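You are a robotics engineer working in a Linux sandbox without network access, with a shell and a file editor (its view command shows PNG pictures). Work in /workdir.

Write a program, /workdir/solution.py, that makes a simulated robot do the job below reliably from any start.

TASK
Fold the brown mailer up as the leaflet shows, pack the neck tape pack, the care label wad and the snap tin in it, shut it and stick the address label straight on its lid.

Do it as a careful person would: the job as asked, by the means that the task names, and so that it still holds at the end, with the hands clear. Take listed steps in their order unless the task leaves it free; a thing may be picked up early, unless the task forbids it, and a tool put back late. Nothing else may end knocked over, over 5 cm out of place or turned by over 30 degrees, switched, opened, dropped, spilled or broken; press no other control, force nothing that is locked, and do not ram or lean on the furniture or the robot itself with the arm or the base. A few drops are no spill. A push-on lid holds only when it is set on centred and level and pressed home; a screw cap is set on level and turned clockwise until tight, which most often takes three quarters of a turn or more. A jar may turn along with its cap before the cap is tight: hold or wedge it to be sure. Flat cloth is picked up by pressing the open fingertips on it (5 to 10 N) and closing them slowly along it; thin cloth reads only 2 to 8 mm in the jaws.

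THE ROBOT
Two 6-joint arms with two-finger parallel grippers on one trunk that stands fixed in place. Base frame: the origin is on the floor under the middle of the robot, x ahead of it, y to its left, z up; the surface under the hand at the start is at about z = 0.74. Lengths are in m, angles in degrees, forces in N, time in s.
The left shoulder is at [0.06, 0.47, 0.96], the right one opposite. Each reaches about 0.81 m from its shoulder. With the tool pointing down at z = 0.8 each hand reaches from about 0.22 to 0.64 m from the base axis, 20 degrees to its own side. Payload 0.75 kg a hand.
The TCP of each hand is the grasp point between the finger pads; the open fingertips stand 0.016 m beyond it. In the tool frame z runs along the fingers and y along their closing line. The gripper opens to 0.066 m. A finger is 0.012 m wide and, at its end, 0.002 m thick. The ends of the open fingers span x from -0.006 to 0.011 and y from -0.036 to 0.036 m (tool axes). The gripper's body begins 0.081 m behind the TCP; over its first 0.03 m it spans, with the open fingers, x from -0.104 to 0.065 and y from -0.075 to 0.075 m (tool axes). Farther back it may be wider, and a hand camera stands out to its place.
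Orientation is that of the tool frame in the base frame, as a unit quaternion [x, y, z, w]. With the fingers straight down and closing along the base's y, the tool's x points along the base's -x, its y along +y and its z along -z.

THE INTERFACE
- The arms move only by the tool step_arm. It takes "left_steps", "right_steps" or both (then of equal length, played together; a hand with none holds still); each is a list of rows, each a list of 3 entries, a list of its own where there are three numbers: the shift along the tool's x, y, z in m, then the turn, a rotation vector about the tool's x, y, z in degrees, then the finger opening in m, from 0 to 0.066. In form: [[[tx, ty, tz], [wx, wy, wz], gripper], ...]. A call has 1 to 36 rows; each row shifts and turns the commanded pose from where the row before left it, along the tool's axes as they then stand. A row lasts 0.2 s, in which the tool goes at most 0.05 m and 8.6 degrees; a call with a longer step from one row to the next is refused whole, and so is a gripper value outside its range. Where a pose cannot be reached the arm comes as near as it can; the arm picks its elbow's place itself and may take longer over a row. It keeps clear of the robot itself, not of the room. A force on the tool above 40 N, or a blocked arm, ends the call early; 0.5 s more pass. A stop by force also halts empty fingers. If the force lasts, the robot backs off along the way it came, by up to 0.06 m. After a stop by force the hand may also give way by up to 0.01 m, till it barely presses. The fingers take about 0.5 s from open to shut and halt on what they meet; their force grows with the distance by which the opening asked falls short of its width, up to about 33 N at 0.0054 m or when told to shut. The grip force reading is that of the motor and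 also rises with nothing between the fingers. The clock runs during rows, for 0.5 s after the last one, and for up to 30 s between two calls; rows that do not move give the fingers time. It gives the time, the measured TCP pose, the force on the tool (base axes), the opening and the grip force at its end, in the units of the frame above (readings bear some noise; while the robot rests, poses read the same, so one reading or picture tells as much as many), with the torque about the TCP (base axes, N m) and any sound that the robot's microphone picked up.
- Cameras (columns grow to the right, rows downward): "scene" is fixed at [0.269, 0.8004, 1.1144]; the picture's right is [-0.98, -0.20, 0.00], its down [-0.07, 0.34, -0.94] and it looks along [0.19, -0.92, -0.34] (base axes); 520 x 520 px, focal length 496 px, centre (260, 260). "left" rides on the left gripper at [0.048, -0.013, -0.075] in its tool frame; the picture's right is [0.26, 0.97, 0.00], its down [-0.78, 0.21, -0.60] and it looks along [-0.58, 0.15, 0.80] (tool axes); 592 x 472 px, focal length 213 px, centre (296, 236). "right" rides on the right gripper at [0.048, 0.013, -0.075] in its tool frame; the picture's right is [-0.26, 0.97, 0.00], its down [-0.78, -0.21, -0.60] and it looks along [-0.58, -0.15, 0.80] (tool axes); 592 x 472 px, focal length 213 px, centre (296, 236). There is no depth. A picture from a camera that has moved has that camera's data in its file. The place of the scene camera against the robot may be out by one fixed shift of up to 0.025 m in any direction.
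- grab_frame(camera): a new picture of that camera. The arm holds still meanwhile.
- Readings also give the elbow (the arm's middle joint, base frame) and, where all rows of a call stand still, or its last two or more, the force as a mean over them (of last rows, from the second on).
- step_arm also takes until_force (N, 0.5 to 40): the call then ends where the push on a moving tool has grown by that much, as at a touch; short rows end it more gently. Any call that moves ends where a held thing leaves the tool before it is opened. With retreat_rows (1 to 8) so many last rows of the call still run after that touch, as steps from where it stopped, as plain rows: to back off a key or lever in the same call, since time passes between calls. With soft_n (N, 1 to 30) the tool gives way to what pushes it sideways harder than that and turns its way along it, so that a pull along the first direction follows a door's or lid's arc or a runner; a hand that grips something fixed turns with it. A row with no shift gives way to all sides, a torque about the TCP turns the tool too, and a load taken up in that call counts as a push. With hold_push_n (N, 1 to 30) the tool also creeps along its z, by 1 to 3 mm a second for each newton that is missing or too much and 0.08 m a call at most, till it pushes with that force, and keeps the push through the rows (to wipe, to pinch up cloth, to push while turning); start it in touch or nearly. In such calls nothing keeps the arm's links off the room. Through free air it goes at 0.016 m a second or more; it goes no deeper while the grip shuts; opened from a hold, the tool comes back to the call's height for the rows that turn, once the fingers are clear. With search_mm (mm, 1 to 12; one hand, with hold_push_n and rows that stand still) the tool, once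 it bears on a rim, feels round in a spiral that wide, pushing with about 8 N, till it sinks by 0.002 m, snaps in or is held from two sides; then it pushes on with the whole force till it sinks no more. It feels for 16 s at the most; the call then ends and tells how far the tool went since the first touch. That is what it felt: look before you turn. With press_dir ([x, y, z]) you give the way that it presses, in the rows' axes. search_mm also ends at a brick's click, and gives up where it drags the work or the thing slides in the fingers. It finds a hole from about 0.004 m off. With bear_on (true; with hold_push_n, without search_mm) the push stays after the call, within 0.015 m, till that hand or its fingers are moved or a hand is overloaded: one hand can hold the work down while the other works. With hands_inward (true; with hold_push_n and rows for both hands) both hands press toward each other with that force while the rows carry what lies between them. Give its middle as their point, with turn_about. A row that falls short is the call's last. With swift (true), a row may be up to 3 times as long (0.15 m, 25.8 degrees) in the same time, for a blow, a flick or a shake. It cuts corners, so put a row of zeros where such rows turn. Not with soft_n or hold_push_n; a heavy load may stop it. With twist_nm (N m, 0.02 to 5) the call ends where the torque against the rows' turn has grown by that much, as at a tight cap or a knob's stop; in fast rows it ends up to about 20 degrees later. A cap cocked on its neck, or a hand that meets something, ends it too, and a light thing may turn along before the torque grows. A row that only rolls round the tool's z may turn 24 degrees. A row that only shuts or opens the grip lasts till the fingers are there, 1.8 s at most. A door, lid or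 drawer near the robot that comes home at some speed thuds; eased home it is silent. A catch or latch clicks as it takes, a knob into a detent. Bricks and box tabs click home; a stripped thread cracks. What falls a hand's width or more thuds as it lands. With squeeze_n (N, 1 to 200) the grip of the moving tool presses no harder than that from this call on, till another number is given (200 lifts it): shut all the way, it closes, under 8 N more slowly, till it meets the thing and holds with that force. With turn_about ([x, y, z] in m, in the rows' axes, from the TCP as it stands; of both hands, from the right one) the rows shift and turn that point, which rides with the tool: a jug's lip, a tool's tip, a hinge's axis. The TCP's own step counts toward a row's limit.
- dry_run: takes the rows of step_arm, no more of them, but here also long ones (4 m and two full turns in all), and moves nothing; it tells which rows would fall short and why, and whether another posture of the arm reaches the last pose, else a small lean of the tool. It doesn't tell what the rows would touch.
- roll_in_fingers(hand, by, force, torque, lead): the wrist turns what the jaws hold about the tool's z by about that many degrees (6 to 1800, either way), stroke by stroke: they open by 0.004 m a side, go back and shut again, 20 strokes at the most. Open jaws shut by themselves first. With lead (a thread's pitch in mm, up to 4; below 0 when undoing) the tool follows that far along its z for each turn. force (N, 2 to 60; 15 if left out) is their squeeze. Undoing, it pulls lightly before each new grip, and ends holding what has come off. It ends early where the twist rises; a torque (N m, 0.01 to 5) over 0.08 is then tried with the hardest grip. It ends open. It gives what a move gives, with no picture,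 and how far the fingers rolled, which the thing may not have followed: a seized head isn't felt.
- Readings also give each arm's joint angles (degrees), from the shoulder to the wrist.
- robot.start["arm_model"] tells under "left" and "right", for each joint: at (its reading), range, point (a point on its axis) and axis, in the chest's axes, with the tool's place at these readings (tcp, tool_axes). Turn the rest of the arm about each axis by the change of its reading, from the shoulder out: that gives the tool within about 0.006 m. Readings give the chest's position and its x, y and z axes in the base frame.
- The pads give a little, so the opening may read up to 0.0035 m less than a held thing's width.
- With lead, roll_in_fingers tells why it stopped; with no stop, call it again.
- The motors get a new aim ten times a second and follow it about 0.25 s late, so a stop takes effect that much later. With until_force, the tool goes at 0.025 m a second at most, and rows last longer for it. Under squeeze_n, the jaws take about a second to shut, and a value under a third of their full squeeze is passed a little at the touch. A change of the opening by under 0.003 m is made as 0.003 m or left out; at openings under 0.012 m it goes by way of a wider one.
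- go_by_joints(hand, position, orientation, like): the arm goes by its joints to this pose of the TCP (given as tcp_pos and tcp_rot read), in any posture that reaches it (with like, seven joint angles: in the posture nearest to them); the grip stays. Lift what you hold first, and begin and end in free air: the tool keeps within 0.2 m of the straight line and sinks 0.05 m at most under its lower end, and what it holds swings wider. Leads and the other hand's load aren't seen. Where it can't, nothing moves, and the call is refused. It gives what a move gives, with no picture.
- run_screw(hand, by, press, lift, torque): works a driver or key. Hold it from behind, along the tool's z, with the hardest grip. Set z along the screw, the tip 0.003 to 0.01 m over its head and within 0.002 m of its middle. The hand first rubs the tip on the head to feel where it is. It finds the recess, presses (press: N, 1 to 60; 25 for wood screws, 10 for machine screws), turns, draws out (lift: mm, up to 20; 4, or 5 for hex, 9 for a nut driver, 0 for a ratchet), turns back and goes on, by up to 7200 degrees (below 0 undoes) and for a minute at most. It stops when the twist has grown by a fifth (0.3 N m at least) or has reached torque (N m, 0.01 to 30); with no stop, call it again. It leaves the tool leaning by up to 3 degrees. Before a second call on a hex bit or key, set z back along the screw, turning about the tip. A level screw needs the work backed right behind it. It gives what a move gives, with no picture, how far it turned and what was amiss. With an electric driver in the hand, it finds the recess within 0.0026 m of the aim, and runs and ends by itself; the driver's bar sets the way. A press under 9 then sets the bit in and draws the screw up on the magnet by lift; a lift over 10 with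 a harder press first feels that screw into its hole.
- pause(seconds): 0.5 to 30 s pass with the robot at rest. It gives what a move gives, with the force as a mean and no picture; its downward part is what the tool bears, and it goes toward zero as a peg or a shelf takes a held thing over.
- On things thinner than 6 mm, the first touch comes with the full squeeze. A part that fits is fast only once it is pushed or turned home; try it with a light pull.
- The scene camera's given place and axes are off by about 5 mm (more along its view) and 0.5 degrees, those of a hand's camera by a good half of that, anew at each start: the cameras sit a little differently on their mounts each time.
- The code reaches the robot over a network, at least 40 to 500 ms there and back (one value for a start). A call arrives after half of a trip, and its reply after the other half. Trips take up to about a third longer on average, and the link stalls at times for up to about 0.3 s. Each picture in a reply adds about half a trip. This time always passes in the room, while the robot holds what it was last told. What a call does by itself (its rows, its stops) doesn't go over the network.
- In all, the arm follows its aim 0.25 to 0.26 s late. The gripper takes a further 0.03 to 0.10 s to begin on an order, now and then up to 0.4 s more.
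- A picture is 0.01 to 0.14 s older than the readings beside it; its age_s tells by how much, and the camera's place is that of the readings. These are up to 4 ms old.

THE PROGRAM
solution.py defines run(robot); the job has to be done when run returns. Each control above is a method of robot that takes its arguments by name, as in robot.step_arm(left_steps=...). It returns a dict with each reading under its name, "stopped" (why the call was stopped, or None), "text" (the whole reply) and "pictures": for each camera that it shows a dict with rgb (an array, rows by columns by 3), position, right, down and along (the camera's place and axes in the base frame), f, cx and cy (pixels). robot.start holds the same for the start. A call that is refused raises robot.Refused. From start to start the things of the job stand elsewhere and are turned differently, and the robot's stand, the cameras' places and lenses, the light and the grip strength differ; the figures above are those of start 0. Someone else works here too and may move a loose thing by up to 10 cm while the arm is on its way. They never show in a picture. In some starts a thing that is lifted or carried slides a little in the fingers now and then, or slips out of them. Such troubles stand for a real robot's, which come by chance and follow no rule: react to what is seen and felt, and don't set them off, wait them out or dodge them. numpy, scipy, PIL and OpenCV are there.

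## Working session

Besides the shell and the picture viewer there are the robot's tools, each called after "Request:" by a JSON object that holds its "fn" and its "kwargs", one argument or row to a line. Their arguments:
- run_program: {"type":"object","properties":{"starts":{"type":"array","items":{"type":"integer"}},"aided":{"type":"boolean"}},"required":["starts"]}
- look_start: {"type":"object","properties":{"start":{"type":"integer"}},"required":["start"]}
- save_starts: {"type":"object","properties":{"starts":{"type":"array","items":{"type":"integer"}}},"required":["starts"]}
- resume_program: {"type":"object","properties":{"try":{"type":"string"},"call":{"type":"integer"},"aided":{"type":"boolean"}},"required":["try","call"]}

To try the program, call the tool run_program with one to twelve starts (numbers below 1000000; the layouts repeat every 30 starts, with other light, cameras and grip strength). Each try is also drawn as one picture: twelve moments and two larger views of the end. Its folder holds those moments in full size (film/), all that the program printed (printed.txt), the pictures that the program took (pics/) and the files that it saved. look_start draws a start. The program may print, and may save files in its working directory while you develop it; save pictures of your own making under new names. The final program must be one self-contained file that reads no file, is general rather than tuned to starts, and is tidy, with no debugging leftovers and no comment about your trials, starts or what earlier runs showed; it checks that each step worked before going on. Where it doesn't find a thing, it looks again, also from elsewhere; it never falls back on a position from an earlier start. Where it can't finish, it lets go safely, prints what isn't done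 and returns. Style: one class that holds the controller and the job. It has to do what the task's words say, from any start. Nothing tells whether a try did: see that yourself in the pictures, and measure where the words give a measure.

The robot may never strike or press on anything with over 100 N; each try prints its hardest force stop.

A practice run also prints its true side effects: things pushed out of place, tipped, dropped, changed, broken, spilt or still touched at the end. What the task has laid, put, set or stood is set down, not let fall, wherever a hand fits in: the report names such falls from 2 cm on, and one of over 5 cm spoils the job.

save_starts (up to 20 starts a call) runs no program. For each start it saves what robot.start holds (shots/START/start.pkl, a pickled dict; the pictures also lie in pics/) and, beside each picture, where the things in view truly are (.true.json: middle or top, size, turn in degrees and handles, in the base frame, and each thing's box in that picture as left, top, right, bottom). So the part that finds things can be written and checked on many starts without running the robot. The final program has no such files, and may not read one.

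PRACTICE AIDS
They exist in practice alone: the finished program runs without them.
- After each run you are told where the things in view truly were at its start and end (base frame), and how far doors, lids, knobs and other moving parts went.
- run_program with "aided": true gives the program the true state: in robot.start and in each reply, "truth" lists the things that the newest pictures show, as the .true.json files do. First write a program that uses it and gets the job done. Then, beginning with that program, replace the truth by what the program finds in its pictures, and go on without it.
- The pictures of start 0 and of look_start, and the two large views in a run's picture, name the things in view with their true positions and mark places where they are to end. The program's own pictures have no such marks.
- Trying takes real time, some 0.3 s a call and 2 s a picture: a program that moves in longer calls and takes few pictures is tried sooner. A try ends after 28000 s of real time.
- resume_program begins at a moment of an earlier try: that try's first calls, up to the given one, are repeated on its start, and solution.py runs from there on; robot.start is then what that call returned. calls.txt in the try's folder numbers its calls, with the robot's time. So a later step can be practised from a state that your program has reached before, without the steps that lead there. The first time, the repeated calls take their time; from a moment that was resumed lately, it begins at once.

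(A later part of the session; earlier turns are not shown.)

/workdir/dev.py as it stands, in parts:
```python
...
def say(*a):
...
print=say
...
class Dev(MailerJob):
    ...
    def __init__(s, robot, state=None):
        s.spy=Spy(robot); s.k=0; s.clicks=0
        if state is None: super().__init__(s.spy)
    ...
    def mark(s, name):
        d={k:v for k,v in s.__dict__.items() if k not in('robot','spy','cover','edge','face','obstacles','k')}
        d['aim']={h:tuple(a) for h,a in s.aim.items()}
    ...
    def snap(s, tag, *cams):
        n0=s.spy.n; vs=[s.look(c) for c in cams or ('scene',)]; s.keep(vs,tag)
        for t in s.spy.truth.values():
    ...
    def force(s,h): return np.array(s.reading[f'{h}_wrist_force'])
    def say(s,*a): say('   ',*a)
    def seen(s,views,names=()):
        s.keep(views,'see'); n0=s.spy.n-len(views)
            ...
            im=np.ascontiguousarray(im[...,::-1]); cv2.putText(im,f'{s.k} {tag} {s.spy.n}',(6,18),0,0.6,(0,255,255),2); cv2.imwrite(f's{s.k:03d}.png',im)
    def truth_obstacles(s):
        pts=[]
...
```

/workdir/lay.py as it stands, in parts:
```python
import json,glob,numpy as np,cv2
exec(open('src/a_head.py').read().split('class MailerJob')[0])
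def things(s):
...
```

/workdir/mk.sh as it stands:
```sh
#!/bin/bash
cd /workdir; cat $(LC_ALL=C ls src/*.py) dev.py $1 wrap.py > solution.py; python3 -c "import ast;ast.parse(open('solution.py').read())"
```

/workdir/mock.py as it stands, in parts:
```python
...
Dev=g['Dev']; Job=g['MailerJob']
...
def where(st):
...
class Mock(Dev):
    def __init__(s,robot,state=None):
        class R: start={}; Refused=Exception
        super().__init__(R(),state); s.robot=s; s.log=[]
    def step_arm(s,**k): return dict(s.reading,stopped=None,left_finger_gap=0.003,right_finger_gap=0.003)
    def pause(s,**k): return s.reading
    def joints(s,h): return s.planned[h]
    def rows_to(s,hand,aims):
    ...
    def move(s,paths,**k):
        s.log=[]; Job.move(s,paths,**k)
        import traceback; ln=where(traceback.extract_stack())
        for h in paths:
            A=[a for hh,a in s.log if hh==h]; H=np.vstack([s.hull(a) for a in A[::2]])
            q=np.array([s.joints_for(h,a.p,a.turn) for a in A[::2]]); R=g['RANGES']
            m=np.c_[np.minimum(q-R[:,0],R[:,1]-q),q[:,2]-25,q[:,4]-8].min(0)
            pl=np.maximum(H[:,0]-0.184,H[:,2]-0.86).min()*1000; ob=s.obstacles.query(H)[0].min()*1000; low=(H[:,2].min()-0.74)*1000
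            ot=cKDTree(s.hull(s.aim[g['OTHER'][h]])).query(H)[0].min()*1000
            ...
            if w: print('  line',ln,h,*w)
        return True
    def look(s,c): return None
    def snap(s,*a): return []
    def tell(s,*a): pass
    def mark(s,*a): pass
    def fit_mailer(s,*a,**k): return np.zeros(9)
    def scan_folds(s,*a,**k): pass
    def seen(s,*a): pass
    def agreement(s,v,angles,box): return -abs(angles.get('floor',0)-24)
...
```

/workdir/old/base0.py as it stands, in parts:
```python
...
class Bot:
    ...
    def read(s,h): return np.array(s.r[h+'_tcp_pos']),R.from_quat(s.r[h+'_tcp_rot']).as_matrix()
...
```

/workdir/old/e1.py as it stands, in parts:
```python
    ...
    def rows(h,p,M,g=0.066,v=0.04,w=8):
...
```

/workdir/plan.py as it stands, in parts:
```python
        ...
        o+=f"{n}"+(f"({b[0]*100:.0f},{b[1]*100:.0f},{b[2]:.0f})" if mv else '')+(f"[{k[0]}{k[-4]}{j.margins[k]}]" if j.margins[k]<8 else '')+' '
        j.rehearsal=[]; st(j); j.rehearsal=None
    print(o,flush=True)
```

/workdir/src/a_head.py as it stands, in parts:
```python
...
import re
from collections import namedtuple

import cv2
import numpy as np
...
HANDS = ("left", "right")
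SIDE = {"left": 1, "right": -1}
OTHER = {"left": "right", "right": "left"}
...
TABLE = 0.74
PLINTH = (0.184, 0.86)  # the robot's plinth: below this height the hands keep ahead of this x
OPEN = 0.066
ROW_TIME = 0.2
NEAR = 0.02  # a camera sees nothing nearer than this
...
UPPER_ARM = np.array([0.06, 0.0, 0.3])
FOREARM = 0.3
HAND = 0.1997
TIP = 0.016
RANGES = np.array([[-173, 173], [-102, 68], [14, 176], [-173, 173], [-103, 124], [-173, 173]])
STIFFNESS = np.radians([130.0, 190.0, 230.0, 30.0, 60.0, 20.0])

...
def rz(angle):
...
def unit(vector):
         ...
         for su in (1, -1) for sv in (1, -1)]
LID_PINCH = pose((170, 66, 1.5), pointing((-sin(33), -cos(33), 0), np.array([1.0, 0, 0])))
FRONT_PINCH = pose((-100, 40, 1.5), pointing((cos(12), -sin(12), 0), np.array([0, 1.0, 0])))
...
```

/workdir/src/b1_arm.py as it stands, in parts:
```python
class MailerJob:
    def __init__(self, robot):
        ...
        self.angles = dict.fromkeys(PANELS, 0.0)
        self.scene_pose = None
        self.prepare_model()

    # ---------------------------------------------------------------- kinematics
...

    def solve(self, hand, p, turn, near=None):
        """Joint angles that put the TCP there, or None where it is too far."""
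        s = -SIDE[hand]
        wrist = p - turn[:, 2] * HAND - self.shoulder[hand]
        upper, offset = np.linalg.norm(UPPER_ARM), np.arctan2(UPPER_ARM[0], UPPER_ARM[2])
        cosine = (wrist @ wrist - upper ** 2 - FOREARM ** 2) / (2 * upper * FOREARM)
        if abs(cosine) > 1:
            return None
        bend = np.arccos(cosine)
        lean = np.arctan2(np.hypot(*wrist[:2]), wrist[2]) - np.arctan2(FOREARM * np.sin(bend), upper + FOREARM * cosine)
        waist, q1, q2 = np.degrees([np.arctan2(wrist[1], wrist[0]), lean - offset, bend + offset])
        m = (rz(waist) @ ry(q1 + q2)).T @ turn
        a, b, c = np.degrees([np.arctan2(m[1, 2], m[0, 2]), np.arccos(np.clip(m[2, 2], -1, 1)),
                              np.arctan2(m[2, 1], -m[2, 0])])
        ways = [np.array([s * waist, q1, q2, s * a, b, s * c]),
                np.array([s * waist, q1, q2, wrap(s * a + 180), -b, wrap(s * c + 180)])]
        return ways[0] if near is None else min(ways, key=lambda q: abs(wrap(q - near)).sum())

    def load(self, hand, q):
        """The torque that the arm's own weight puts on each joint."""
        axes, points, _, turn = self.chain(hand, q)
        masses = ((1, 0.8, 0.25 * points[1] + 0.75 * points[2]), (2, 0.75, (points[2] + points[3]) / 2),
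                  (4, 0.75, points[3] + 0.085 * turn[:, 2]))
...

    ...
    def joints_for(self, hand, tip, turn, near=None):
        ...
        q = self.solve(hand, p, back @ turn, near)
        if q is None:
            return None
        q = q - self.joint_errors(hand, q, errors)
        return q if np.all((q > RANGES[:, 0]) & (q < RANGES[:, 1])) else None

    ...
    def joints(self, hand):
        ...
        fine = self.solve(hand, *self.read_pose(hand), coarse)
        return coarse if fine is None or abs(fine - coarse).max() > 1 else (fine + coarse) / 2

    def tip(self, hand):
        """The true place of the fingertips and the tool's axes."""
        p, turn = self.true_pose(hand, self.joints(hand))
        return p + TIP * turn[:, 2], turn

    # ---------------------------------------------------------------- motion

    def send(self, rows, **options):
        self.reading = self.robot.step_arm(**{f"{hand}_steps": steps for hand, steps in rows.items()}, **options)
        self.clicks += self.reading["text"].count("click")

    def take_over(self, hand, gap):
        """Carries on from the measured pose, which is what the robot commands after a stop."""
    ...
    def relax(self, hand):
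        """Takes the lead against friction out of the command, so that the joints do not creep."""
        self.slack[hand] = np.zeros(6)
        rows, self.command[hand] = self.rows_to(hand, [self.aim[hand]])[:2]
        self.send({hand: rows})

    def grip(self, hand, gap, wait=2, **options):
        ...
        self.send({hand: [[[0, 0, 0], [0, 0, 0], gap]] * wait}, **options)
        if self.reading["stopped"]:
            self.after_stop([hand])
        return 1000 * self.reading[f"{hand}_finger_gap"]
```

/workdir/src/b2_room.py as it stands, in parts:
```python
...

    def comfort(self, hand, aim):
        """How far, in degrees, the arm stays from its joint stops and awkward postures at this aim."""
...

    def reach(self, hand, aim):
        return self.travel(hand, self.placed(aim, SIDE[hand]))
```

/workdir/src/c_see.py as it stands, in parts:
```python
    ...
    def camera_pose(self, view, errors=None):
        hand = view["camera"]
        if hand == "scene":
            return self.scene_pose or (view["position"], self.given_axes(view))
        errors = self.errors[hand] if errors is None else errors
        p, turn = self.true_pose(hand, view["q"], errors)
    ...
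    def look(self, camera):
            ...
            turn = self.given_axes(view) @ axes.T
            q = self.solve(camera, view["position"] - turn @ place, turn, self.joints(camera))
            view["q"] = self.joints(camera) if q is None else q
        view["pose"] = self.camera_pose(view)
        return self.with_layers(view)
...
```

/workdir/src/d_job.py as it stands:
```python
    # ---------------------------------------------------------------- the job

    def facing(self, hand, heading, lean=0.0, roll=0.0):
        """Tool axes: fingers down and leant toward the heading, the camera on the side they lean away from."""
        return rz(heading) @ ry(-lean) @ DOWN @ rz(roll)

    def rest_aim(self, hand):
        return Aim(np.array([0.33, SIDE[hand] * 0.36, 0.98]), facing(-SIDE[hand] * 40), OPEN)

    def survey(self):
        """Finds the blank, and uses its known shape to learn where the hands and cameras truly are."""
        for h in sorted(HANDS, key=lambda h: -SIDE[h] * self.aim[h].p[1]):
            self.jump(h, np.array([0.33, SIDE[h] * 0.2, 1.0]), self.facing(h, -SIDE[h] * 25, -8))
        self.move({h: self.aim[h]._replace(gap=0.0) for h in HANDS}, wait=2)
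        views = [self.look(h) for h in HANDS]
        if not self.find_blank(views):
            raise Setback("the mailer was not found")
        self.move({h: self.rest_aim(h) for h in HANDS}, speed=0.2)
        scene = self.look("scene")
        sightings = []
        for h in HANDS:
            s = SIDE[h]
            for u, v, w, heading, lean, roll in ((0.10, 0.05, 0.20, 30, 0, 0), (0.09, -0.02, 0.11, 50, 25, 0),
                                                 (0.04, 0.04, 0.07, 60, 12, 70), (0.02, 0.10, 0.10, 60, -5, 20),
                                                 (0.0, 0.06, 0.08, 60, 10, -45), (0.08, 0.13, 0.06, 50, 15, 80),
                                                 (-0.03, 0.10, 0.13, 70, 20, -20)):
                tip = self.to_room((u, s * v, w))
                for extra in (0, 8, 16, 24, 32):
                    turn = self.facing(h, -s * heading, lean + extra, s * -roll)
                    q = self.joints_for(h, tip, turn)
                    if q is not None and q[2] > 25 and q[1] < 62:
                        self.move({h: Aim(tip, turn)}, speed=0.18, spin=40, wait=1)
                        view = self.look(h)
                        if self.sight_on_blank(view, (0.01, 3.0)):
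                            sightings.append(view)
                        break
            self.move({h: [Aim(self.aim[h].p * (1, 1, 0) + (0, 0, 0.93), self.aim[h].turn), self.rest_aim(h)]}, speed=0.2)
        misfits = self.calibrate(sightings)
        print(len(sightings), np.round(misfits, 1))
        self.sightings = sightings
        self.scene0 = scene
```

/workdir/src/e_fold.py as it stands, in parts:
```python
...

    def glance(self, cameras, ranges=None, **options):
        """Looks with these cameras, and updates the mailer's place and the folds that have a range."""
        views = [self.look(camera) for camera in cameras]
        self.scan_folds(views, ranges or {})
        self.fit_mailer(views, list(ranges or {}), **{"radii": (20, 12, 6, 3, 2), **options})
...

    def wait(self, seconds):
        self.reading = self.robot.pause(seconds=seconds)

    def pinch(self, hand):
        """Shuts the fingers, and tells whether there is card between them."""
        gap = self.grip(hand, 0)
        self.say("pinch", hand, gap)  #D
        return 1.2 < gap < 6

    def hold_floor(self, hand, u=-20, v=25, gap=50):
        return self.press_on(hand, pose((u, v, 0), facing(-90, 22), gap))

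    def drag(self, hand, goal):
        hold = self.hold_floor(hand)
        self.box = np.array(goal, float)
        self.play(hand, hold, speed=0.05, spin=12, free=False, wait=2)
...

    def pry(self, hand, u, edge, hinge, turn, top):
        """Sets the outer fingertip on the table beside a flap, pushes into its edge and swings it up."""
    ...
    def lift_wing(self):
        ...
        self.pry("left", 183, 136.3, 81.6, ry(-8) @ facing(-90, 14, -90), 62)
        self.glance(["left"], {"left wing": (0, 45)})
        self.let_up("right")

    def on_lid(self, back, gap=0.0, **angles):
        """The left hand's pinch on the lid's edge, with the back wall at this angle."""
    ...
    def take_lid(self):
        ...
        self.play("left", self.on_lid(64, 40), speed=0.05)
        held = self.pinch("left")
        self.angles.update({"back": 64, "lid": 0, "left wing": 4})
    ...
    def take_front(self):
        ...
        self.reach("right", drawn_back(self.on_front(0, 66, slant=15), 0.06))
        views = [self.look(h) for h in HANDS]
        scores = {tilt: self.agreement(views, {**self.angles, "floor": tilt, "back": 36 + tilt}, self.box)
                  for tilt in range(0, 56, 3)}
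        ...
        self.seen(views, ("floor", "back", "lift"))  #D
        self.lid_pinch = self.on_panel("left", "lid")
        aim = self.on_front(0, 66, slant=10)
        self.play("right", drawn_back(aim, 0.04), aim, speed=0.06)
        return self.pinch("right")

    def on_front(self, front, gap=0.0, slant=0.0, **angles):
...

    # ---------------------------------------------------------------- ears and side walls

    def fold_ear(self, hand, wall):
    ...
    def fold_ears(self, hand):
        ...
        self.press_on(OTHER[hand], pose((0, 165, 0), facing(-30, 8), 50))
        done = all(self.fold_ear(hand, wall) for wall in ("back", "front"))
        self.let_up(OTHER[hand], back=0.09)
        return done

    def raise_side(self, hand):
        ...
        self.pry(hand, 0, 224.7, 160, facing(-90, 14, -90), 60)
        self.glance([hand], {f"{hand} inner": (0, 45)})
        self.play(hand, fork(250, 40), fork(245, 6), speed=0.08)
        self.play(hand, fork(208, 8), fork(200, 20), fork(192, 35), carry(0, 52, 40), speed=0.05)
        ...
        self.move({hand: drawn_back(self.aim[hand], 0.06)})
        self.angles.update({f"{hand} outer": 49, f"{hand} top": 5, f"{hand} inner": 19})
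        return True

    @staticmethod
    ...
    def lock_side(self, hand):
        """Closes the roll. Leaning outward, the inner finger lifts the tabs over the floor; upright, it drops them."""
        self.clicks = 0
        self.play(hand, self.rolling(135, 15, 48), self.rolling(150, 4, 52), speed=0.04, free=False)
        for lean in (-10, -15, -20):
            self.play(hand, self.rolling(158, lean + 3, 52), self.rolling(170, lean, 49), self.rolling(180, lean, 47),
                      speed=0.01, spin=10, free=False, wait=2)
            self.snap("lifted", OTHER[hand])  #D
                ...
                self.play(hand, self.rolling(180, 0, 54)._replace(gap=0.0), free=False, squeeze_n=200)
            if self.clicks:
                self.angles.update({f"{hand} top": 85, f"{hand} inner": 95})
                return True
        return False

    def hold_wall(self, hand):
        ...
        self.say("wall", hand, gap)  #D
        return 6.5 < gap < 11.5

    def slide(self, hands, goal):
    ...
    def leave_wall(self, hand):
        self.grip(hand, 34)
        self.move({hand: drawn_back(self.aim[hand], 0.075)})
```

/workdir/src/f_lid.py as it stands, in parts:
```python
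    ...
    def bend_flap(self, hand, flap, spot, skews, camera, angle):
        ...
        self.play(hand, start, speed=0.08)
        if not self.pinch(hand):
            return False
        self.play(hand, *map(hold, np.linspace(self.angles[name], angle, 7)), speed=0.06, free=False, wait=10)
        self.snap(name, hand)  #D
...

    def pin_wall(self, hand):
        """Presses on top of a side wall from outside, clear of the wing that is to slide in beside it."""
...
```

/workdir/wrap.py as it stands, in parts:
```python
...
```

```bash
cd /workdir && cat > ed.py <<'E'
def sub(path, old, new, count=1):
    path = path if '/' in path or path.startswith(('dev','mock','plan','off')) else 'src/' + path
    s = open(path).read()
    assert s.count(old) >= 1, (path, old[:60], 'missing')
    assert count == 0 or s.count(old) == count, (path, old[:60], s.count(old))
    open(path, 'w').write(s.replace(old, new))
def between(path, start, end, new):
    path = path if '/' in path or path.startswith(('dev','mock','plan','off')) else 'src/' + path
    s = open(path).read()
    i = s.index(start); j = s.index(end, i + 1) if end else len(s)
    open(path, 'w').write(s[:i] + new + s[j:])
E
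cat off.py truth.py; python3 - <<'E'
from ed import *
A,B,R,C='a_head.py','b1_arm.py','b2_room.py','c_see.py'
sub(A,'OPEN = 0.066\n','''LEAFLET = (0.62, 0.21)  # the leaflet stands beyond this x, within this y of the middle
MAP_CORNER, MAP_CELL, MAP_CELLS = np.array([0.1, -0.7, TABLE]), 0.005, (140, 290, 44)
OPEN = 0.066
''')
sub(A,'STIFFNESS =','EASY = np.array([[-173, 173], [-102, 68], [22, 176], [-173, 173], [8, 124], [-173, 173]])\nSTIFFNESS =')
sub(B,'        self.scene_pose = None\n        self.prepare_model()\n','        self.clicks = 0\n        self.rehearsal = None\n        self.prepare_model()\n        self.map_room([])\n')
between(B,'    def solve(','    def load(','''    def solve(self, hand, p, turn, near=None):
        """Joint angles that put the TCP at one pose or many; out of reach the elbow comes out straight."""
        x, y, z = np.moveaxis(p - turn[..., 2] * HAND - self.shoulder[hand], -1, 0)
        upper, offset = np.linalg.norm(UPPER_ARM), np.arctan2(UPPER_ARM[0], UPPER_ARM[2])
        bend = np.arccos(np.clip((x * x + y * y + z * z - upper ** 2 - FOREARM ** 2) / (2 * upper * FOREARM), -1, 1))
        lean = np.arctan2(np.hypot(x, y), z) - np.arctan2(FOREARM * np.sin(bend), upper + FOREARM * np.cos(bend))
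        waist = np.arctan2(y, x)
        m = Rotation.from_euler("ZY", np.stack([waist, lean + bend], -1)).inv().as_matrix() @ turn
        wrist = [np.arctan2(m[..., 1, 2], m[..., 0, 2]), np.arccos(np.clip(m[..., 2, 2], -1, 1)),
                 np.arctan2(m[..., 2, 1], -m[..., 2, 0])]
        s = -SIDE[hand]
        q = np.degrees(np.stack([waist, lean - offset, bend + offset, *wrist], -1)) * (s, 1, 1, s, 1, s)
        if near is None:
            return q
        return min(q, wrap(q * (1, 1, 1, 1, -1, 1) + (0, 0, 0, 180, 0, 180)), key=lambda q: abs(wrap(q - near)).sum())

    def ease(self, hand, tips, turns):
        """How many degrees the arm keeps from its joint stops, a straight elbow and a straight wrist at these poses."""
        q = self.solve(hand, tips - TIP * turns[..., 2], turns)
        return np.minimum(q - EASY[:, 0], EASY[:, 1] - q).min(-1)

''')
sub(B,'        if q is None:\n            return None\n        q = q - self','        q = q - self')
sub(B,'coarse if fine is None or abs','coarse if abs')
sub(B,'''tool's axes."""
        p, turn = self.true_pose(hand, self.joints(hand))
''','''tool's axes."""
        if self.rehearsal is not None:
            return self.aim[hand][:2]
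        p, turn = self.true_pose(hand, self.joints(hand))
''')
sub(B,'''    def send(self, rows, **options):
        self.reading = self.robot.step_arm(**{f"{hand}_steps": steps for hand, steps in rows.items()}, **options)
        self.clicks += self.reading["text"].count("click")
''','''    def send(self, rows, **options):
        if self.rehearsal is None:
            self.reading = self.robot.step_arm(**{f"{hand}_steps": steps for hand, steps in rows.items()}, **options)
            self.clicks += self.reading["text"].count("click")
''')
sub(B,'''        for h in paths:
            steps[h] += [last[h]] * wait
''','''        if self.rehearsal is not None:
            self.rehearsal += [(h, aim) for h in paths for aim in steps[h][::-3]]
            self.aim.update(last)
            return True
        for h in paths:
            steps[h] += [last[h]] * wait
''')
sub(B,'''        self.slack[hand] = np.zeros(6)
        rows, self.command[hand] = self.rows_to(hand, [self.aim[hand]])[:2]
        self.send({hand: rows})
''','''        if self.rehearsal is None:
            self.slack[hand] = np.zeros(6)
            rows, self.command[hand] = self.rows_to(hand, [self.aim[hand]])[:2]
            self.send({hand: rows})
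''')
sub(B,'        if self.reading["stopped"]:\n            self.after_stop([hand])','        if self.reading["stopped"] and self.rehearsal is None:\n            self.after_stop([hand])')
between(R,'    def comfort(','    def reach(','''    def map_room(self, blocks):
        """Notes how far each place over the table is from the plinth, the leaflet and these blocks."""
        x, y, z = (MAP_CORNER[i] + MAP_CELL * np.arange(MAP_CELLS[i]) for i in range(3))
        spots = np.stack(np.meshgrid(x, y, indexing="ij"), -1)
        heights = np.where(spots[..., 0] < PLINTH[0], PLINTH[1], 0.0)
        heights[(spots[..., 0] > LEAFLET[0]) & (abs(spots[..., 1]) < LEAFLET[1])] = np.inf
        for place, yaw, size in blocks:
            inside = np.all(abs((spots - place[:2]) @ rz(yaw)[:2, :2]) < np.array(size[:2]) / 2000 + MAP_CELL / 2, -1)
            heights[inside] = np.maximum(heights[inside], TABLE + size[2] / 1000 + MAP_CELL / 2)
        free = z > heights[..., None]
        self.distances = (distance_transform_edt(free) - distance_transform_edt(~free)) * MAP_CELL

    def clearance(self, points):
        """How far these points are from the things around the mailer; less than nothing inside them."""
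        return map_coordinates(self.distances, np.moveaxis((points - MAP_CORNER) / MAP_CELL, -1, 0), order=1, mode="nearest")

    def comfort(self, hand, *aims):
        """The least margin that the arm has at these aims: degrees for its joints, millimetres for its gripper."""
        return min(min(self.ease(hand, aim.p, aim.turn), 1000 * self.clearance(self.hull(aim)).min()) for aim in aims)

    def rehearse(self, stage):
        """Goes through a stage in thought. Gives the hands' aims and the room that the card takes, in the box frame."""
        double, back = copy.copy(self), rz(-self.box[2])
        double.box, double.angles, double.rehearsal = np.zeros(3), dict(self.angles), []
        double.aim = {h: moved(aim, back, -back @ (*self.box[:2], 0)) for h, aim in self.aim.items()}
        stage(double)
        return double.rehearsal, self.card_points(self.angles, double.box)

    def best_place(self, stage):
        """Where the mailer should lie for a stage: within easy reach, clear of all else, and near to where it is."""
        def thinned(points):
            points = points[points[:, 2] < PLINTH[1] + 0.03]
            return points[np.unique(np.round(points / 0.012), axis=0, return_index=True)[1]]

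        def spread(points, places):
            return points @ Rotation.from_euler("z", -places[:, 2:], degrees=True).as_matrix() + places[:, None] * (1, 1, 0)

        aims, card = self.rehearse(stage)
        grid = np.meshgrid(np.arange(0.30, 0.391, 0.01), np.arange(-0.16, 0.261, 0.02), np.arange(-40, 41, 5))
        places = np.vstack([self.box, np.stack(grid, -1).reshape(-1, 3)])
        card = thinned(card)
        margins = {"card": 1000 * self.clearance(spread(card, places)).min(1)}
        keep = margins["card"] >= min(0, margins["card"][0])
        places, margins["card"] = places[keep], margins["card"][keep]
        ways = [self.clearance(spread(card, self.box + t * (places - self.box))).min(1) for t in (0.2, 0.4, 0.6, 0.8)]
        margins["way"] = 1000 * np.min(ways, 0) + max(0, 10 - margins["card"][0])
        for hand in {hand for hand, _ in aims}:
            own = [aim for h, aim in aims if h == hand]
            hull = thinned(np.vstack([self.hull(aim, FINGER[::3]) for aim in own]))
            margins[f"{hand} room"] = 1000 * self.clearance(spread(hull, places)).min(1, initial=0.1)
            turns = Rotation.from_euler("z", places[:, 2:], degrees=True).as_matrix()[:, None] @ [aim.turn for aim in own]
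            tips = spread(np.array([aim.p for aim in own]), places)
            margins[f"{hand} ease"] = self.ease(hand, tips.reshape(-1, 3), turns.reshape(-1, 3, 3)).reshape(len(places), -1).min(1)
        cost = np.exp(-np.array(list(margins.values())) / 6).sum(0) + np.linalg.norm((places - self.box) * (1, 1, 0.003), axis=1)
        best = np.argmin(cost + 0.25 * (np.arange(len(cost)) > 0))
        self.margins = {k: int(v[best]) for k, v in margins.items()}  #D
        return places[best] if best else self.box

    def travel(self, hand, goal):
        """Goes to an aim in free air by turning the joints, swerving toward the resting place as far as needed."""
        if self.rehearsal is not None:
            self.aim[hand] = goal
            return self.move({hand: goal})
        rest = self.rest_aim(hand)
        first, last, home = self.planned[hand], *(self.joints_for(hand, aim.p, aim.turn) for aim in (goal, rest))
        self.check(last is not None, f"the {hand} hand cannot reach {np.round(goal.p, 3)}")
        things = cKDTree(np.vstack([self.card_points(self.angles, self.box), self.hull(self.aim[OTHER[hand]])]))

        def room(aim):
            hull = self.hull(aim, FINGER[::3])
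            return min(things.query(hull, distance_upper_bound=0.04)[0].min(), self.clearance(hull).min() + 0.005,
                       hull[:, 2].min() - TABLE, 0.03)

        routes = []
        for pull in (0.0, 0.2, 0.4, 0.7, 1.0):
            corners = [first, *(q + pull * (home - q) * (1, 1, 1, 1, 1, 0.5) for q in (first, last)), last]
            aims = []
            for a, b in zip(corners, corners[1:]):
                for q in np.linspace(a, b, int(np.ceil(max(abs(b - a) / (4, 4, 5, 7, 7, 7.5)))) + 1)[1:]:
                    p, turn = self.true_pose(hand, q)
                    aims.append(Aim(p + TIP * turn[:, 2], turn, goal.gap))
            routes.append((min(map(room, aims + [goal])), -pull, aims + [goal]))
            if routes[-1][0] > min(room(goal), room(self.aim[hand])) - 0.003:
                break
        return self.move({hand: max(routes, key=lambda route: route[:2])[2]}, speed=0.24, spin=42)

''')
sub(C,'''        hand = view["camera"]
        if hand == "scene":
            return self.scene_pose or (view["position"], self.given_axes(view))
''','''        hand = view["camera"]
        if hand == "scene":  #D
            return view["position"], self.given_axes(view)  #D
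''')
sub(C,'''            q = self.solve(camera, view["position"] - turn @ place, turn, self.joints(camera))
            view["q"] = self.joints(camera) if q is None else q
''','''            view["q"] = self.solve(camera, view["position"] - turn @ place, turn, self.joints(camera))
''')
E1,F='e_fold.py','f_lid.py'
sub(E1,'''        views = [self.look(camera) for camera in cameras]
        self.scan_folds(''','''        if self.rehearsal is not None:
            return
        views = [self.look(camera) for camera in cameras]
        self.scan_folds(''')
between(E1,'    def wait(','    def hold_floor(','''    def wait(self, seconds):
        if self.rehearsal is None:
            self.reading = self.robot.pause(seconds=seconds)

    def check(self, done, trouble):
        if not done and self.rehearsal is None:
            raise Setback(trouble)

    def pinch(self, hand, what):
        """Shuts the fingers on one layer of card."""
        gap = self.grip(hand, 0, squeeze_n=200)
        self.say("pinch", what, gap)  #D
        self.check(1.2 < gap < 6, f"the {hand} hand missed the {what}")

''')
sub(E1,'held = self.pinch("left")','self.pinch("left", "lid")')
sub(E1,'        self.let_up("right")\n        return held\n','        self.let_up("right")\n')
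between(E1,'        views = [self.look(h) for h in HANDS]\n        scores','        self.lid_pinch = self.on_panel','''        if self.rehearsal is None:
            self.sight_hanging_blank()
''')
sub(E1,'''        return self.pinch("right")
''','''        self.pinch("right", "front wall")

    def sight_hanging_blank(self):
        views = [self.look(h) for h in HANDS]
        tilt = max(range(0, 56, 3), key=lambda t: self.agreement(views, {**self.angles, "floor": t, "back": 36 + t}, self.box))
        self.angles.update(floor=tilt, back=36 + tilt)
        self.fit_mailer(views, ("floor", "back", "lift"), radii=(20, 12, 6, 3, 2))
        self.seen(views, ("floor", "back", "lift"))  #D
''')
sub(E1,'''        if not self.pinch(hand):
            return False
        self.play(hand, *map(hold, (0, 20''','''        self.pinch(hand, f"{wall} ear")
        self.play(hand, *map(hold, (0, 20''')
sub(E1,'''] = 85
        return True
''','''] = 85
''')
sub(E1,'''        done = all(self.fold_ear(hand, wall) for wall in ("back", "front"))
        self.let_up(OTHER[hand], back=0.09)
        return done
''','''        for wall in ("back", "front"):
            self.fold_ear(hand, wall)
        self.let_up(OTHER[hand], back=0.09)
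''')
sub(E1,'''        if not self.pinch(hand):
            return False
        self.play(hand, *[carry''','''        self.pinch(hand, "side flap")
        self.play(hand, *[carry''')
sub(E1,'''inner": 19})
        return True
''','''inner": 19})
''')
sub(E1,'''            if self.clicks:
                self.angles.update({f"{hand} top": 85, f"{hand} inner": 95})
                return True
        return False
''','''            if self.clicks:
                break
        self.check(self.clicks, f"the tabs of the {hand} wall did not click home")
        self.angles.update({f"{hand} top": 85, f"{hand} inner": 95})
''')
sub(E1,'        return 6.5 < gap < 11.5\n','        self.check(6.5 < gap < 11.5, f"the {hand} wall is not rolled tight")\n')
sub(F,'''        if not self.pinch(hand):
            return False
''','''        self.pinch(hand, flap)
''')
sub(F,'''0.05)})
        return True
''','''0.05)})
''')
between('dev.py','    def truth_obstacles',None,'''    def truth_obstacles(s,T=None):
        T=T or s.spy.truth; B=[((0.47,-0.47),0,(160,160,60)),((0.69,-0.445),0,(160,160,90))]
        if 'address label' in T:
            t=T['address label']; c=np.array(t['centre'][:2]); y=t['yaw']+90
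            B+=[(c,y,(44,89,76)),(c+rz(y)[:2,0]*0.061,y,(118,120,75))]
        if 'snap tin' in T:
            t=T['snap tin']; c=np.array(t['centre'][:2]); y=t['yaw']
            B+=[(c,y,(110,190,8)),(c,y,(72,178,26))]
        s.map_room(B)
''')
sub('dev.py',"'obstacles','k')","'distances','k')")
sub('dev.py',"s.k=0; s.clicks=0","s.k=0; s.clicks=0; s.rehearsal=None")
sub('dev.py',"        n0=s.spy.n; vs=","        if s.rehearsal is not None: return\n        n0=s.spy.n; vs=")
sub('dev.py',"def say(s,*a): say('   ',*a)","def say(s,*a):\n        if s.rehearsal is None: say('   ',*a)")
sub('mock.py',"s.obstacles.query(H)[0].min()*1000","s.clearance(H).min()*1000")
sub('mock.py',"        s.log=[]; Job.move(s,paths,**k)\n","        s.log=[]; Job.move(s,paths,**k)\n        if s.rehearsal is not None: return True\n")
sub('mock.py',"    def look(s,c)","    def check(s,*a): pass\n    def look(s,c)")
E
python3 -c "
import truth; T=truth.load(5)
for k,t in T.items(): print(k,{a:b for a,b in t.items() if a in('centre','top','yaw','size')})" | grep -v -i 'wall\|ear\|wing' | cut -c1-200
```

```text
import glob,pickle,numpy as np,os
os.makedirs('/tmp/off',exist_ok=True)
def load(state='/workdir/runs/010_start5/cal.pkl'):
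    g={}
    src=''.join(open(f).read() for f in sorted(glob.glob('/workdir/src/*.py'))+['/workdir/dev.py']); g['SRC']=src
    src=src.replace("open('moves.pkl'","open('/tmp/off/moves.pkl'").replace("open('out.txt','w')","__import__('sys').stdout")
    exec(compile(src,'sol','exec'),g)
    class R: start={}; Refused=Exception
    return g,g['Dev'](R(),state)


def check(g,j,tag,aims,angles={}):
    from scipy.spatial.distance import cdist
    C=j.card_points(angles,j.box); names=list(g['PANELS']); P={}; o=tag+': '
    for h,a in aims.items():
        pts=j.hull(a); P[h]=pts; d=cdist(pts,C).min(0)
        near=sorted(((d[j.face[1]==i].min(),n) for i,n in enumerate(names)))[:3]
        q=j.joints_for(h,a.p,a.turn)
        o+=f"{h[0]} q={None if q is None else np.round(q).astype(int)} ease={j.comfort(h,a):.0f} low={1000*(pts[:,2].min()-0.74):.0f} "+' '.join(f'{k}:{v*1000:.0f}' for v,k in near if v<0.02)+' | '
    if len(P)==2: o+=f"hands {1000*cdist(*P.values()).min():.0f}"
    print(o)
def show(b,n=5):
    print(len(b))
    for x in b[:n]: print('   ',round(x[1]*1000),round(x[2]),np.array(x[3])*1000,x[4:7])
import json,glob,sys
def load(s):
    T={}
    for f in glob.glob(f'shots/{s}/pics/*.true.json'):
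        for t in json.load(open(f))['things']: T[t['name']]=t
    return T
if __name__=='__main__':
    for s in sys.argv[1:]:
        T=load(s)
        print('--',s, len(T))
        for n,t in T.items():
            if 'moves' not in t: print('  ',n,t.get('centre',t.get('top')),t['size'],t['yaw'])
brown mailer {'centre': [0.35, 0.013, 0.741], 'size': [0.186, 0.113, 0.003], 'yaw': -90.0}
neck tape pack {'centre': [0.432, 0.344, 0.756], 'size': [0.07, 0.036, 0.017], 'yaw': 131.0}
brown mailer inside {'top': [0.354, 0.013, 0.743], 'size': [0.142, 0.086], 'yaw': -90.0}
care label wad {'centre': [0.531, 0.441, 0.757], 'size': [0.058, 0.028, 0.018], 'yaw': 138.0}
snap tin {'centre': [0.48, 0.397, 0.757], 'size': [0.043, 0.043, 0.018], 'yaw': 134.0}
address label {'centre': [0.355, -0.283, 0.816], 'size': [0.089, 0.044, 0.0], 'yaw': -94.0}
trim board {'centre': [0.481, 0.392, 0.744], 'size': [0.11, 0.19, 0.008], 'yaw': 134.0}
```

```bash
cd /workdir && sed -i 's/j.rehearsal=\[\]; st(j); j.rehearsal=None/j.rehearsal=[]; st(j); j.rehearsal=None/' plan.py && time python3 plan.py 5 2>&1 | tail -20; nproc
```

```text
 5 walls(32,4,0) earL earR c d1(34,6,-10) d2 eL eR pk sh(35,8,5) lb 
2
real	0m11.393s
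user	0m10.053s
sys	0m0.825s
```

```bash
cd /workdir && (python3 plan.py 0 1 2 3 4 6 7 8 9 > /tmp/p1.txt 2>&1 & python3 plan.py 10 11 12 13 14 15 16 17 18 19 > /tmp/p2.txt 2>&1; wait); cat /tmp/p1.txt /tmp/p2.txt
```

```text
 0 walls(32,-2,0)[le2] earL earR c d1(36,12,0) d2(37,-0,5) eL eR pk sh(35,4,15) lb 
 1 walls(32,8,0) earL(36,4,-20) earR(31,8,0)[re4] c(34,2,-15) d1[re6] d2 eL(36,2,0) eR pk sh(35,6,10) lb 
 2 walls(32,-2,0)[le2] earL earR c d1(36,10,0) d2(37,-0,5) eL eR pk sh(35,4,15) lb 
 3 walls(32,10,-5)[re6] earL[le3] earR(30,8,5)[rr4] c(32,8,-15) d1(30,10,-5) d2(35,4,-5) eL eR pk sh(35,8,5) lb 
 4 walls(32,6,0) earL[le6] earR c d1(35,8,-10) d2(36,2,0) eL eR pk sh(35,6,10) lb 
 6 walls(32,2,0) earL(33,-2,-10) earR(31,4,10) c(31,-0,0) d1 d2 eL eR pk sh(35,6,10) lb 
 7 walls(31,-2,0)[le3] earL earR(34,-0,15) c[le6] d1(35,4,-5) d2 eL eR pk sh(35,4,15) lb 
 8 walls(32,4,0) earL earR c d1 d2 eL eR pk sh lb 
Traceback (most recent call last):
  File "/workdir/plan.py", line 21, in <module>
    o+=f"{n}"+(f"({b[0]*100:.0f},{b[1]*100:.0f},{b[2]:.0f})" if mv else '')+(f"[{k[0]}{k[-4]}{j.margins[k]}]" if j.margins[k]<8 else '')+' '
                                                                                       ~^^^^
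IndexError: string index out of range
10 walls(32,6,0) earL(34,2,-15) earR(30,6,5) c(32,-2,-15) d1(35,8,-10) d2(36,2,-5) eL eR pk sh(35,6,10) lb 
Traceback (most recent call last):
  File "/workdir/plan.py", line 21, in <module>
    o+=f"{n}"+(f"({b[0]*100:.0f},{b[1]*100:.0f},{b[2]:.0f})" if mv else '')+(f"[{k[0]}{k[-4]}{j.margins[k]}]" if j.margins[k]<8 else '')+' '
                                                                                       ~^^^^
IndexError: string index out of range
```

```bash
cd /workdir && sed -i 's/\[{k\[0\]}{k\[-4\]}{j.margins\[k\]}\]/[{k.replace("left ","L").replace("right ","R")}{j.margins[k]}]/' plan.py && (python3 plan.py 9 11 12 13 14 > /tmp/p1.txt 2>&1 & python3 plan.py 15 16 17 18 19 > /tmp/p2.txt 2>&1; wait); cat /tmp/p1.txt /tmp/p2.txt
```

```text
 9 walls(31,6,0)[way-7] earL(35,4,-15) earR(31,6,0)[Rroom4] c[Lease7] d1 d2 eL eR pk sh lb 
11 walls(31,12,0)[way-6] earL(39,10,-5) earR(30,8,5)[Rease5] c(34,8,-25) d1(34,12,-10) d2(35,4,-10) eL eR pk sh(35,8,5) lb 
12 walls(32,10,-5)[Rease6] earL(35,8,-20) earR(35,8,-25)[Rease-4] c d1(34,12,-10) d2(34,4,-10) eL eR[Rroom7] pk sh(35,8,5) lb 
13 walls(32,-0,0)[Lease5] earL earR c d1(36,10,0) d2(37,-0,5) eL eR pk sh(35,4,15) lb 
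14 walls(32,6,0) earL[Lease6] earR(32,6,-5) c d1 d2 eL eR pk sh lb(34,4,0) 
15 walls(32,8,0)[way5] earL(39,10,-15) earR(31,8,0)[Rease4] c[Lease6] d1(30,10,-5) d2(36,2,0) eL eR pk sh(35,6,10) lb 
16 walls(32,-2,5)[Lease4] earL earR c(31,-6,0) d1 d2(38,-4,10) eL eR(37,2,-5) pk sh(35,6,10) lb 
17 walls(32,8,-5)[card5] earL(35,8,-20) earR(37,6,-40)[Rease-2] c(36,6,-25) d1(30,10,-5) d2(34,4,-10) eL eR pk sh(35,8,5) lb 
18 walls(32,6,0) earL[Lease6] earR c d1(35,12,-5) d2(36,2,0) eL eR pk sh(35,6,10) lb 
19 walls(32,6,0) earL[Lease6] earR c(34,4,-20) d1(34,6,-10) d2 eL eR pk sh(35,8,5) lb 
```

```bash
cd /workdir && python3 - <<'E'
from ed import *
A,B,R,C,E1,F='a_head.py','b1_arm.py','b2_room.py','c_see.py','e_fold.py','f_lid.py'
sub(R,'+ max(0, 10 - margins["card"][0])','+ max(12, 12 - margins["card"][0])')
sub(A,'LID_PINCH =','''WALLS = {"front": (70, 110), "back": (60, 110), "lid": (-60, 0)}
LID_PINCH =''')
between(E1,'    def drag(','    def pry(','''    def shift(self, goal):
        """Slides the mailer to a new place: by pressing on its floor, or by its front wall once that stands."""
        flat = self.angles["front"] < 45
        if flat:
            holds = [pose((u, v, 0), facing(heading, lean), 50) for u in (-20, 20) for v in (0, 50)
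                     for heading in (-90, -60, -30) for lean in (15, 30)]
        else:
            holds = [self.riding(pose((-102, v, 1.5), pointing((cos(lean), -sin(lean), 0), np.array([0, 1.0, 0])), 40),
                                 "front", self.angles) for v in (0, 20, 40) for lean in (15, 25, 35)]
        hand, hold = max(((h, aim) for h in HANDS for aim in holds), key=lambda choice: self.comfort(
            choice[0], *(self.placed(choice[1], SIDE[choice[0]], box) for box in (self.box, goal))))
        self.say("shift", hand, self.box, goal, self.margins)  #D
        self.retire(OTHER[hand])
        if flat:
            pull = 5.5 * unit(np.r_[goal[:2] - self.box[:2], 0])
            hold = self.press_on(hand, hold)
            self.box = goal
            self.move({hand: pushing(self.placed(hold, SIDE[hand]), *pull[:2], -14)}, speed=0.05, spin=12, free=False, wait=2)
            self.let_up(hand)
        else:
            self.reach(hand, drawn_back(hold, 0.05))
            self.play(hand, hold, speed=0.06)
            self.pinch(hand, "front wall")
            self.slide([hand], goal)
            self.leave_wall(hand)
        self.observe()

''')
sub(E1,'''    def glance(self''','''    def retire(self, hand):
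        self.travel(hand, self.rest_aim(hand))

    def glance(self''')
sub(E1,'''        self.glance(["left"], {"left wing": (0, 45)})
        self.let_up("right")
''','''        self.angles["left wing"] = 25
        self.glance(["left"], {"left wing": (0, 45)})
        self.let_up("right")
        self.check(self.angles["left wing"] > 12, "the lid's wing did not lift")
''')
sub(E1,'''    # ---------------------------------------------------------------- ears and side walls
''','''    def raise_walls(self):
        self.lift_wing()
        self.take_lid()
        self.take_front()
        self.raise_front()
        self.crease_back()
        self.observe({**WALLS, **{f"{hand} {wall} ear": (-60, 10) for hand in HANDS for wall in ("front", "back")}})

    # ---------------------------------------------------------------- ears and side walls
''')
sub(E1,'''        self.let_up(OTHER[hand], back=0.09)
''','''        self.let_up(OTHER[hand], back=0.09)
        self.observe({**WALLS, f"{hand} front ear": (40, 110), f"{hand} back ear": (40, 110)})
''')
sub(E1,'''        self.glance([hand], {f"{hand} inner": (0, 45)})
''','''        self.angles[f"{hand} inner"] = 25
        self.glance([hand], {f"{hand} inner": (0, 45)})
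        self.check(self.angles[f"{hand} inner"] > 12, "the side flap did not lift")
''')
sub(E1,'''        self.check(6.5 < gap < 11.5, f"the {hand} wall is not rolled tight")
''','''        self.check(6.5 < gap < 11.5, f"the {hand} wall is not rolled tight")
        self.move({hand: pushing(self.aim[hand], 0, 0, -4.5)}, free=False)
''')
sub(E1,'''        self.grip(hand, 34)
        self.move({hand: drawn_back(self.aim[hand], 0.075)})
''','''        self.move({hand: pushing(self.aim[hand], 0, 0, 0)}, free=False)
        self.grip(hand, 34, squeeze_n=200)
        self.move({hand: drawn_back(self.aim[hand], 0.075)})

    def roll_left_wall(self):
        self.stand_by("left")
        self.press_on("right", pose((5, 35, 0), facing(-30, 15, -90)))
        self.raise_side("left")
        self.start_roll("left")
        self.let_up("right", back=0.09)
        self.finish_roll("left")

    def begin_right_wall(self):
        self.stand_by("right")
        self.hold_wall("left")
        self.raise_side("right")
        self.start_roll("right")

    def finish_right_wall(self):
        self.leave_wall("left")
        self.finish_roll("right")

    def finish_roll(self, hand):
        self.stand_by(OTHER[hand])
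        self.lock_side(hand)
        self.grip(hand, 0, squeeze_n=200)
        self.leave_wall(hand)
        self.observe({"lid": (-50, 0)})
''')
sub(F,'''    def pin_wall(''','''    def fold_lid_flaps(self, hand):
        """Folds in the wing on this side, and with the left hand the tuck flap too."""
        wing = f"{hand} wing"
        self.stand_by(hand)
        self.hold_wall(OTHER[hand])
        self.glance([hand], {"lid": (-45, -10), wing: (-10, 30)})
        if hand == "left":
            self.bend_flap(hand, "tuck", (271, 58), (25, 20), -1, 115)
            self.stand_by(hand)
            self.glance([hand], {"lid": (-45, -10), "tuck": (40, 90), wing: (0, 30)})
        self.bend_flap(hand, "wing", (186, 122), (55, 25), 1, 105)
        self.crimp_wing(hand, 160)
        self.leave_wall(OTHER[hand])
        self.observe({"lid": (-45, -10), "tuck": (40, 90), wing: (60, 120)})

    def pin_wall(''')
open('src/d_job.py','w').write('''
    def rest_aim(self, hand):
        return Aim(np.array([0.33, SIDE[hand] * 0.36, 0.98]), facing(-SIDE[hand] * 40), OPEN)

    def sight_blank(self, hand):
        """Looks at the blank in many postures of the arm. Returns the pictures that tell where the camera stood."""
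        side, sightings = SIDE[hand], []
        for u, v, w, heading, lean, roll in SIGHTINGS:
            aims = [self.placed(pose((u, v, w), facing(-heading, lean + more, roll)), side) for more in range(0, 41, 8)]
            aim = next((aim for aim in aims if self.comfort(hand, aim) > 3), None)
            if aim:
                self.move({hand: aim}, speed=0.18, spin=40, wait=1)
                sightings.append(self.look(hand))
        self.move({hand: self.aim[hand]._replace(p=np.r_[self.aim[hand].p[:2], 0.93])}, speed=0.2)
        self.retire(hand)
        return [view for view in sightings if self.sight_on_blank(view, (0.01, 3.0))]

    def survey(self):
        """Finds the blank, and uses its known shape to learn where the hands and cameras truly are."""
        for hand in sorted(HANDS, key=lambda h: -SIDE[h] * self.aim[h].p[1]):
            self.jump(hand, np.array([0.33, SIDE[hand] * 0.2, 1.0]), facing(-SIDE[hand] * 25, -8))
        self.move({h: self.aim[h]._replace(gap=0.0) for h in HANDS}, wait=2)
        self.check(self.find_blank([self.look(h) for h in HANDS]), "the mailer was not found")
        self.move({h: self.rest_aim(h) for h in HANDS}, speed=0.2)
        sightings = self.sight_blank("left") + self.sight_blank("right")
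        misfits = self.calibrate(sightings)
        self.say("calibrated", len(sightings), np.round(misfits, 1), self.box * (1000, 1000, 1))  #D

    def overview(self, hand):
        """Pictures of the table on this hand's side."""
        views = []
        for x, y, heading in ((0.32, 0.33, 0), (0.33, 0.22, 25)):
            self.travel(hand, Aim(np.array([x, SIDE[hand] * y, 1.0]), facing(SIDE[hand] * heading, 12), OPEN))
            views.append(self.look(hand))
        return views
''')
sub(A,'WALLS =','''# Where each hand looks at the blank from: u, v and w (mm), heading, lean and roll.
SIGHTINGS = ((100, 50, 200, 30, 0, 0), (90, -20, 110, 50, 25, 0), (40, 40, 70, 60, 12, -70), (20, 100, 100, 60, -5, -20),
             (0, 60, 80, 60, 10, 45), (80, 130, 60, 50, 15, -80), (-30, 100, 130, 70, 20, 20))
WALLS =''')
open('src/i_job.py','w').write('''
    # ---------------------------------------------------------------- the job

    def perform(self, stage):
        """Moves the mailer to where a stage can be done, and does it."""
        for _ in range(3):
            goal = self.best_place(stage)
            if goal is self.box:
                break
            self.shift(goal)
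        self.say("STAGE", stage, self.box, self.margins)  #D
        stage(self)

    def roll_right_wall(self):
        self.perform(methodcaller("begin_right_wall"))
        self.slide(HANDS, self.best_place(methodcaller("finish_right_wall")))
        self.finish_right_wall()
''')
sub(A,'from collections import namedtuple\n','from collections import namedtuple\nfrom operator import methodcaller\n')
E
grep -n "self.facing" -r src; cat > e45.py <<'E'
def run(robot):
    j=Dev(robot); L,R=HANDS; M=methodcaller
    j.survey(); j.dump(j.overview(L)+j.overview(R),'over'); j.truth_obstacles(); j.observe(); j.mark('cal')
    j.perform(M('raise_walls')); j.mark('walls')
    j.perform(M('fold_ears',L)); j.mark('lears')
    j.perform(M('fold_ears',R)); j.mark('ears')
    j.perform(M('roll_left_wall')); j.mark('left')
    j.roll_right_wall(); j.mark('right')
    j.perform(M('fold_lid_flaps',L)); j.mark('lwing')
    j.perform(M('fold_lid_flaps',R)); j.mark('wings')
E
cat >> dev.py <<'E'
    def dump(s,views,tag):
        s.keep(views,tag)
        _pk.dump(([{k:v for k,v in w.items() if k not in('blue','brown','dark','card')} for w in views],s.box,dict(s.angles),dict(s.spy.truth),dict(s.mount),{h:tuple(s.tip(h))+(s.reading[f'{h}_finger_gap'],) for h in HANDS}),open(f'{tag}{s.spy.n}.pkl','wb'))
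E
sed -n 1,5p mock.py >/dev/null; python3 - <<'E'
from ed import *
sub('mock.py',"super().__init__(R(),state); s.robot=s; s.log=[]","super().__init__(R(),state or '/workdir/runs/010_start5/cal.pkl'); s.robot=s; s.log=[]")
sub('mock.py',"    def check(s,*a): pass\n","    def check(s,*a): pass\n    def survey(s): pass\n    def dump(s,*a): pass\n    def sight_hanging_blank(s): pass\n")
E
python3 mock.py e45.py 2>&1 | cut -c1-200 | tail -40
```

```text
  line 4>perform>raise_walls>raise_front `self.play_both([self.on_lid(back, floor=t, lift=lift) for _,` left left wing=2
  line 4>perform>raise_walls>raise_front `self.play_both([self.on_lid(back, floor=t, lift=lift) for _,` right obst=10 floor=1
  line 5>perform>fold_ears>press_on `self.play(hand, shifted(aim, UP * 0.004), speed=0.08)` right right wing=7
  line 5>perform>fold_ears>press_on `self.play(hand, pushing(aim, 0, 0, -force), speed=0.02, free` right right wing=5
  line 5>perform>fold_ears>fold_ear `self.play(hand, start, flat, speed=0.08)` left left wing=11
  line 5>perform>fold_ears>fold_ear `self.play(hand, *map(hold, (0, 20, 40, 60, 80, 100, 120, 135` left lid=5
  line 5>perform>fold_ears>fold_ear `self.play(hand, *map(hold, (130, 110, 90)), pushing(hold(88,` left lid=4
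  line 5>perform>fold_ears>fold_ear `self.play(hand, *map(hold, (130, 110, 90)), pushing(hold(88,` left left wing=13
  line 5>perform>fold_ears>fold_ear `self.play(hand, hold(88, stand=92), free=False)` left left wing=13
  line 5>perform>fold_ears>let_up `self.move({h: pushing(shifted(self.aim[h], UP * 0.006), 0, 0` right right wing=7
  line 6>perform>fold_ears>press_on `self.play(hand, shifted(aim, UP * 0.004), speed=0.08)` left left wing=5
  line 6>perform>fold_ears>press_on `self.play(hand, pushing(aim, 0, 0, -force), speed=0.02, free` left left wing=4
  line 6>perform>fold_ears>fold_ear `self.play(hand, start, flat, speed=0.08)` right right wing=12
  line 6>perform>fold_ears>fold_ear `self.play(hand, *map(hold, (0, 20, 40, 60, 80, 100, 120, 135` right lid=4
  line 6>perform>fold_ears>fold_ear `self.play(hand, *map(hold, (130, 110, 90)), pushing(hold(88,` right lid=5
  line 6>perform>fold_ears>fold_ear `self.play(hand, *map(hold, (130, 110, 90)), pushing(hold(88,` right lid=14
  line 6>perform>fold_ears>fold_ear `self.play(hand, hold(88, stand=92), free=False)` right lid=14
  line 6>perform>fold_ears>let_up `self.move({h: pushing(shifted(self.aim[h], UP * 0.006), 0, 0` left left wing=4
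  line 7>perform>roll_left_wall>press_on `self.play(hand, pushing(aim, 0, 0, -force), speed=0.02, free` right front=15
  line 7>perform>roll_left_wall>start_roll `self.play(hand, *[self.leading(*stage) for stage in ((135, 9` left left inner=4
  line 7>perform>roll_left_wall>finish_roll>lock_side `self.play(hand, self.rolling(135, 15, 48), self.rolling(150,` left left wing=10
  line 8>roll_right_wall>perform>begin_right_wall>hold_wall `self.play(hand, astride, speed=0.06)` left plinth=5 obst=9
  line 8>roll_right_wall>perform>begin_right_wall>hold_wall `self.move({hand: pushing(self.aim[hand], 0, 0, -4.5)}, free=` left obst=11
  line 8>roll_right_wall>perform>begin_right_wall>start_roll `self.play(hand, *[self.leading(*stage) for stage in ((135, 9` right right inner=4
  line 8>roll_right_wall>slide `self.move({hand: self.placed(hold, SIDE[hand]) for hand, hol` left obst=11
  line 8>roll_right_wall>slide `self.move({hand: self.placed(hold, SIDE[hand]) for hand, hol` right other=3 right wing=2
  line 8>roll_right_wall>finish_right_wall>finish_roll>lock_side `self.play(hand, self.rolling(135, 15, 48), self.rolling(150,` right right wing=14
  line 10>perform>fold_lid_flaps>crimp_wing `self.reach(hand, drawn_back(start, 0.03))` right obst=14
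  line 10>perform>fold_lid_flaps>crimp_wing `self.play(hand, start, *[squeeze(fold, play=12) for fold in ` right obst=14
mock ok
```

```bash
cd /workdir && ./mk.sh e45.py
```

```text
(no output)
```

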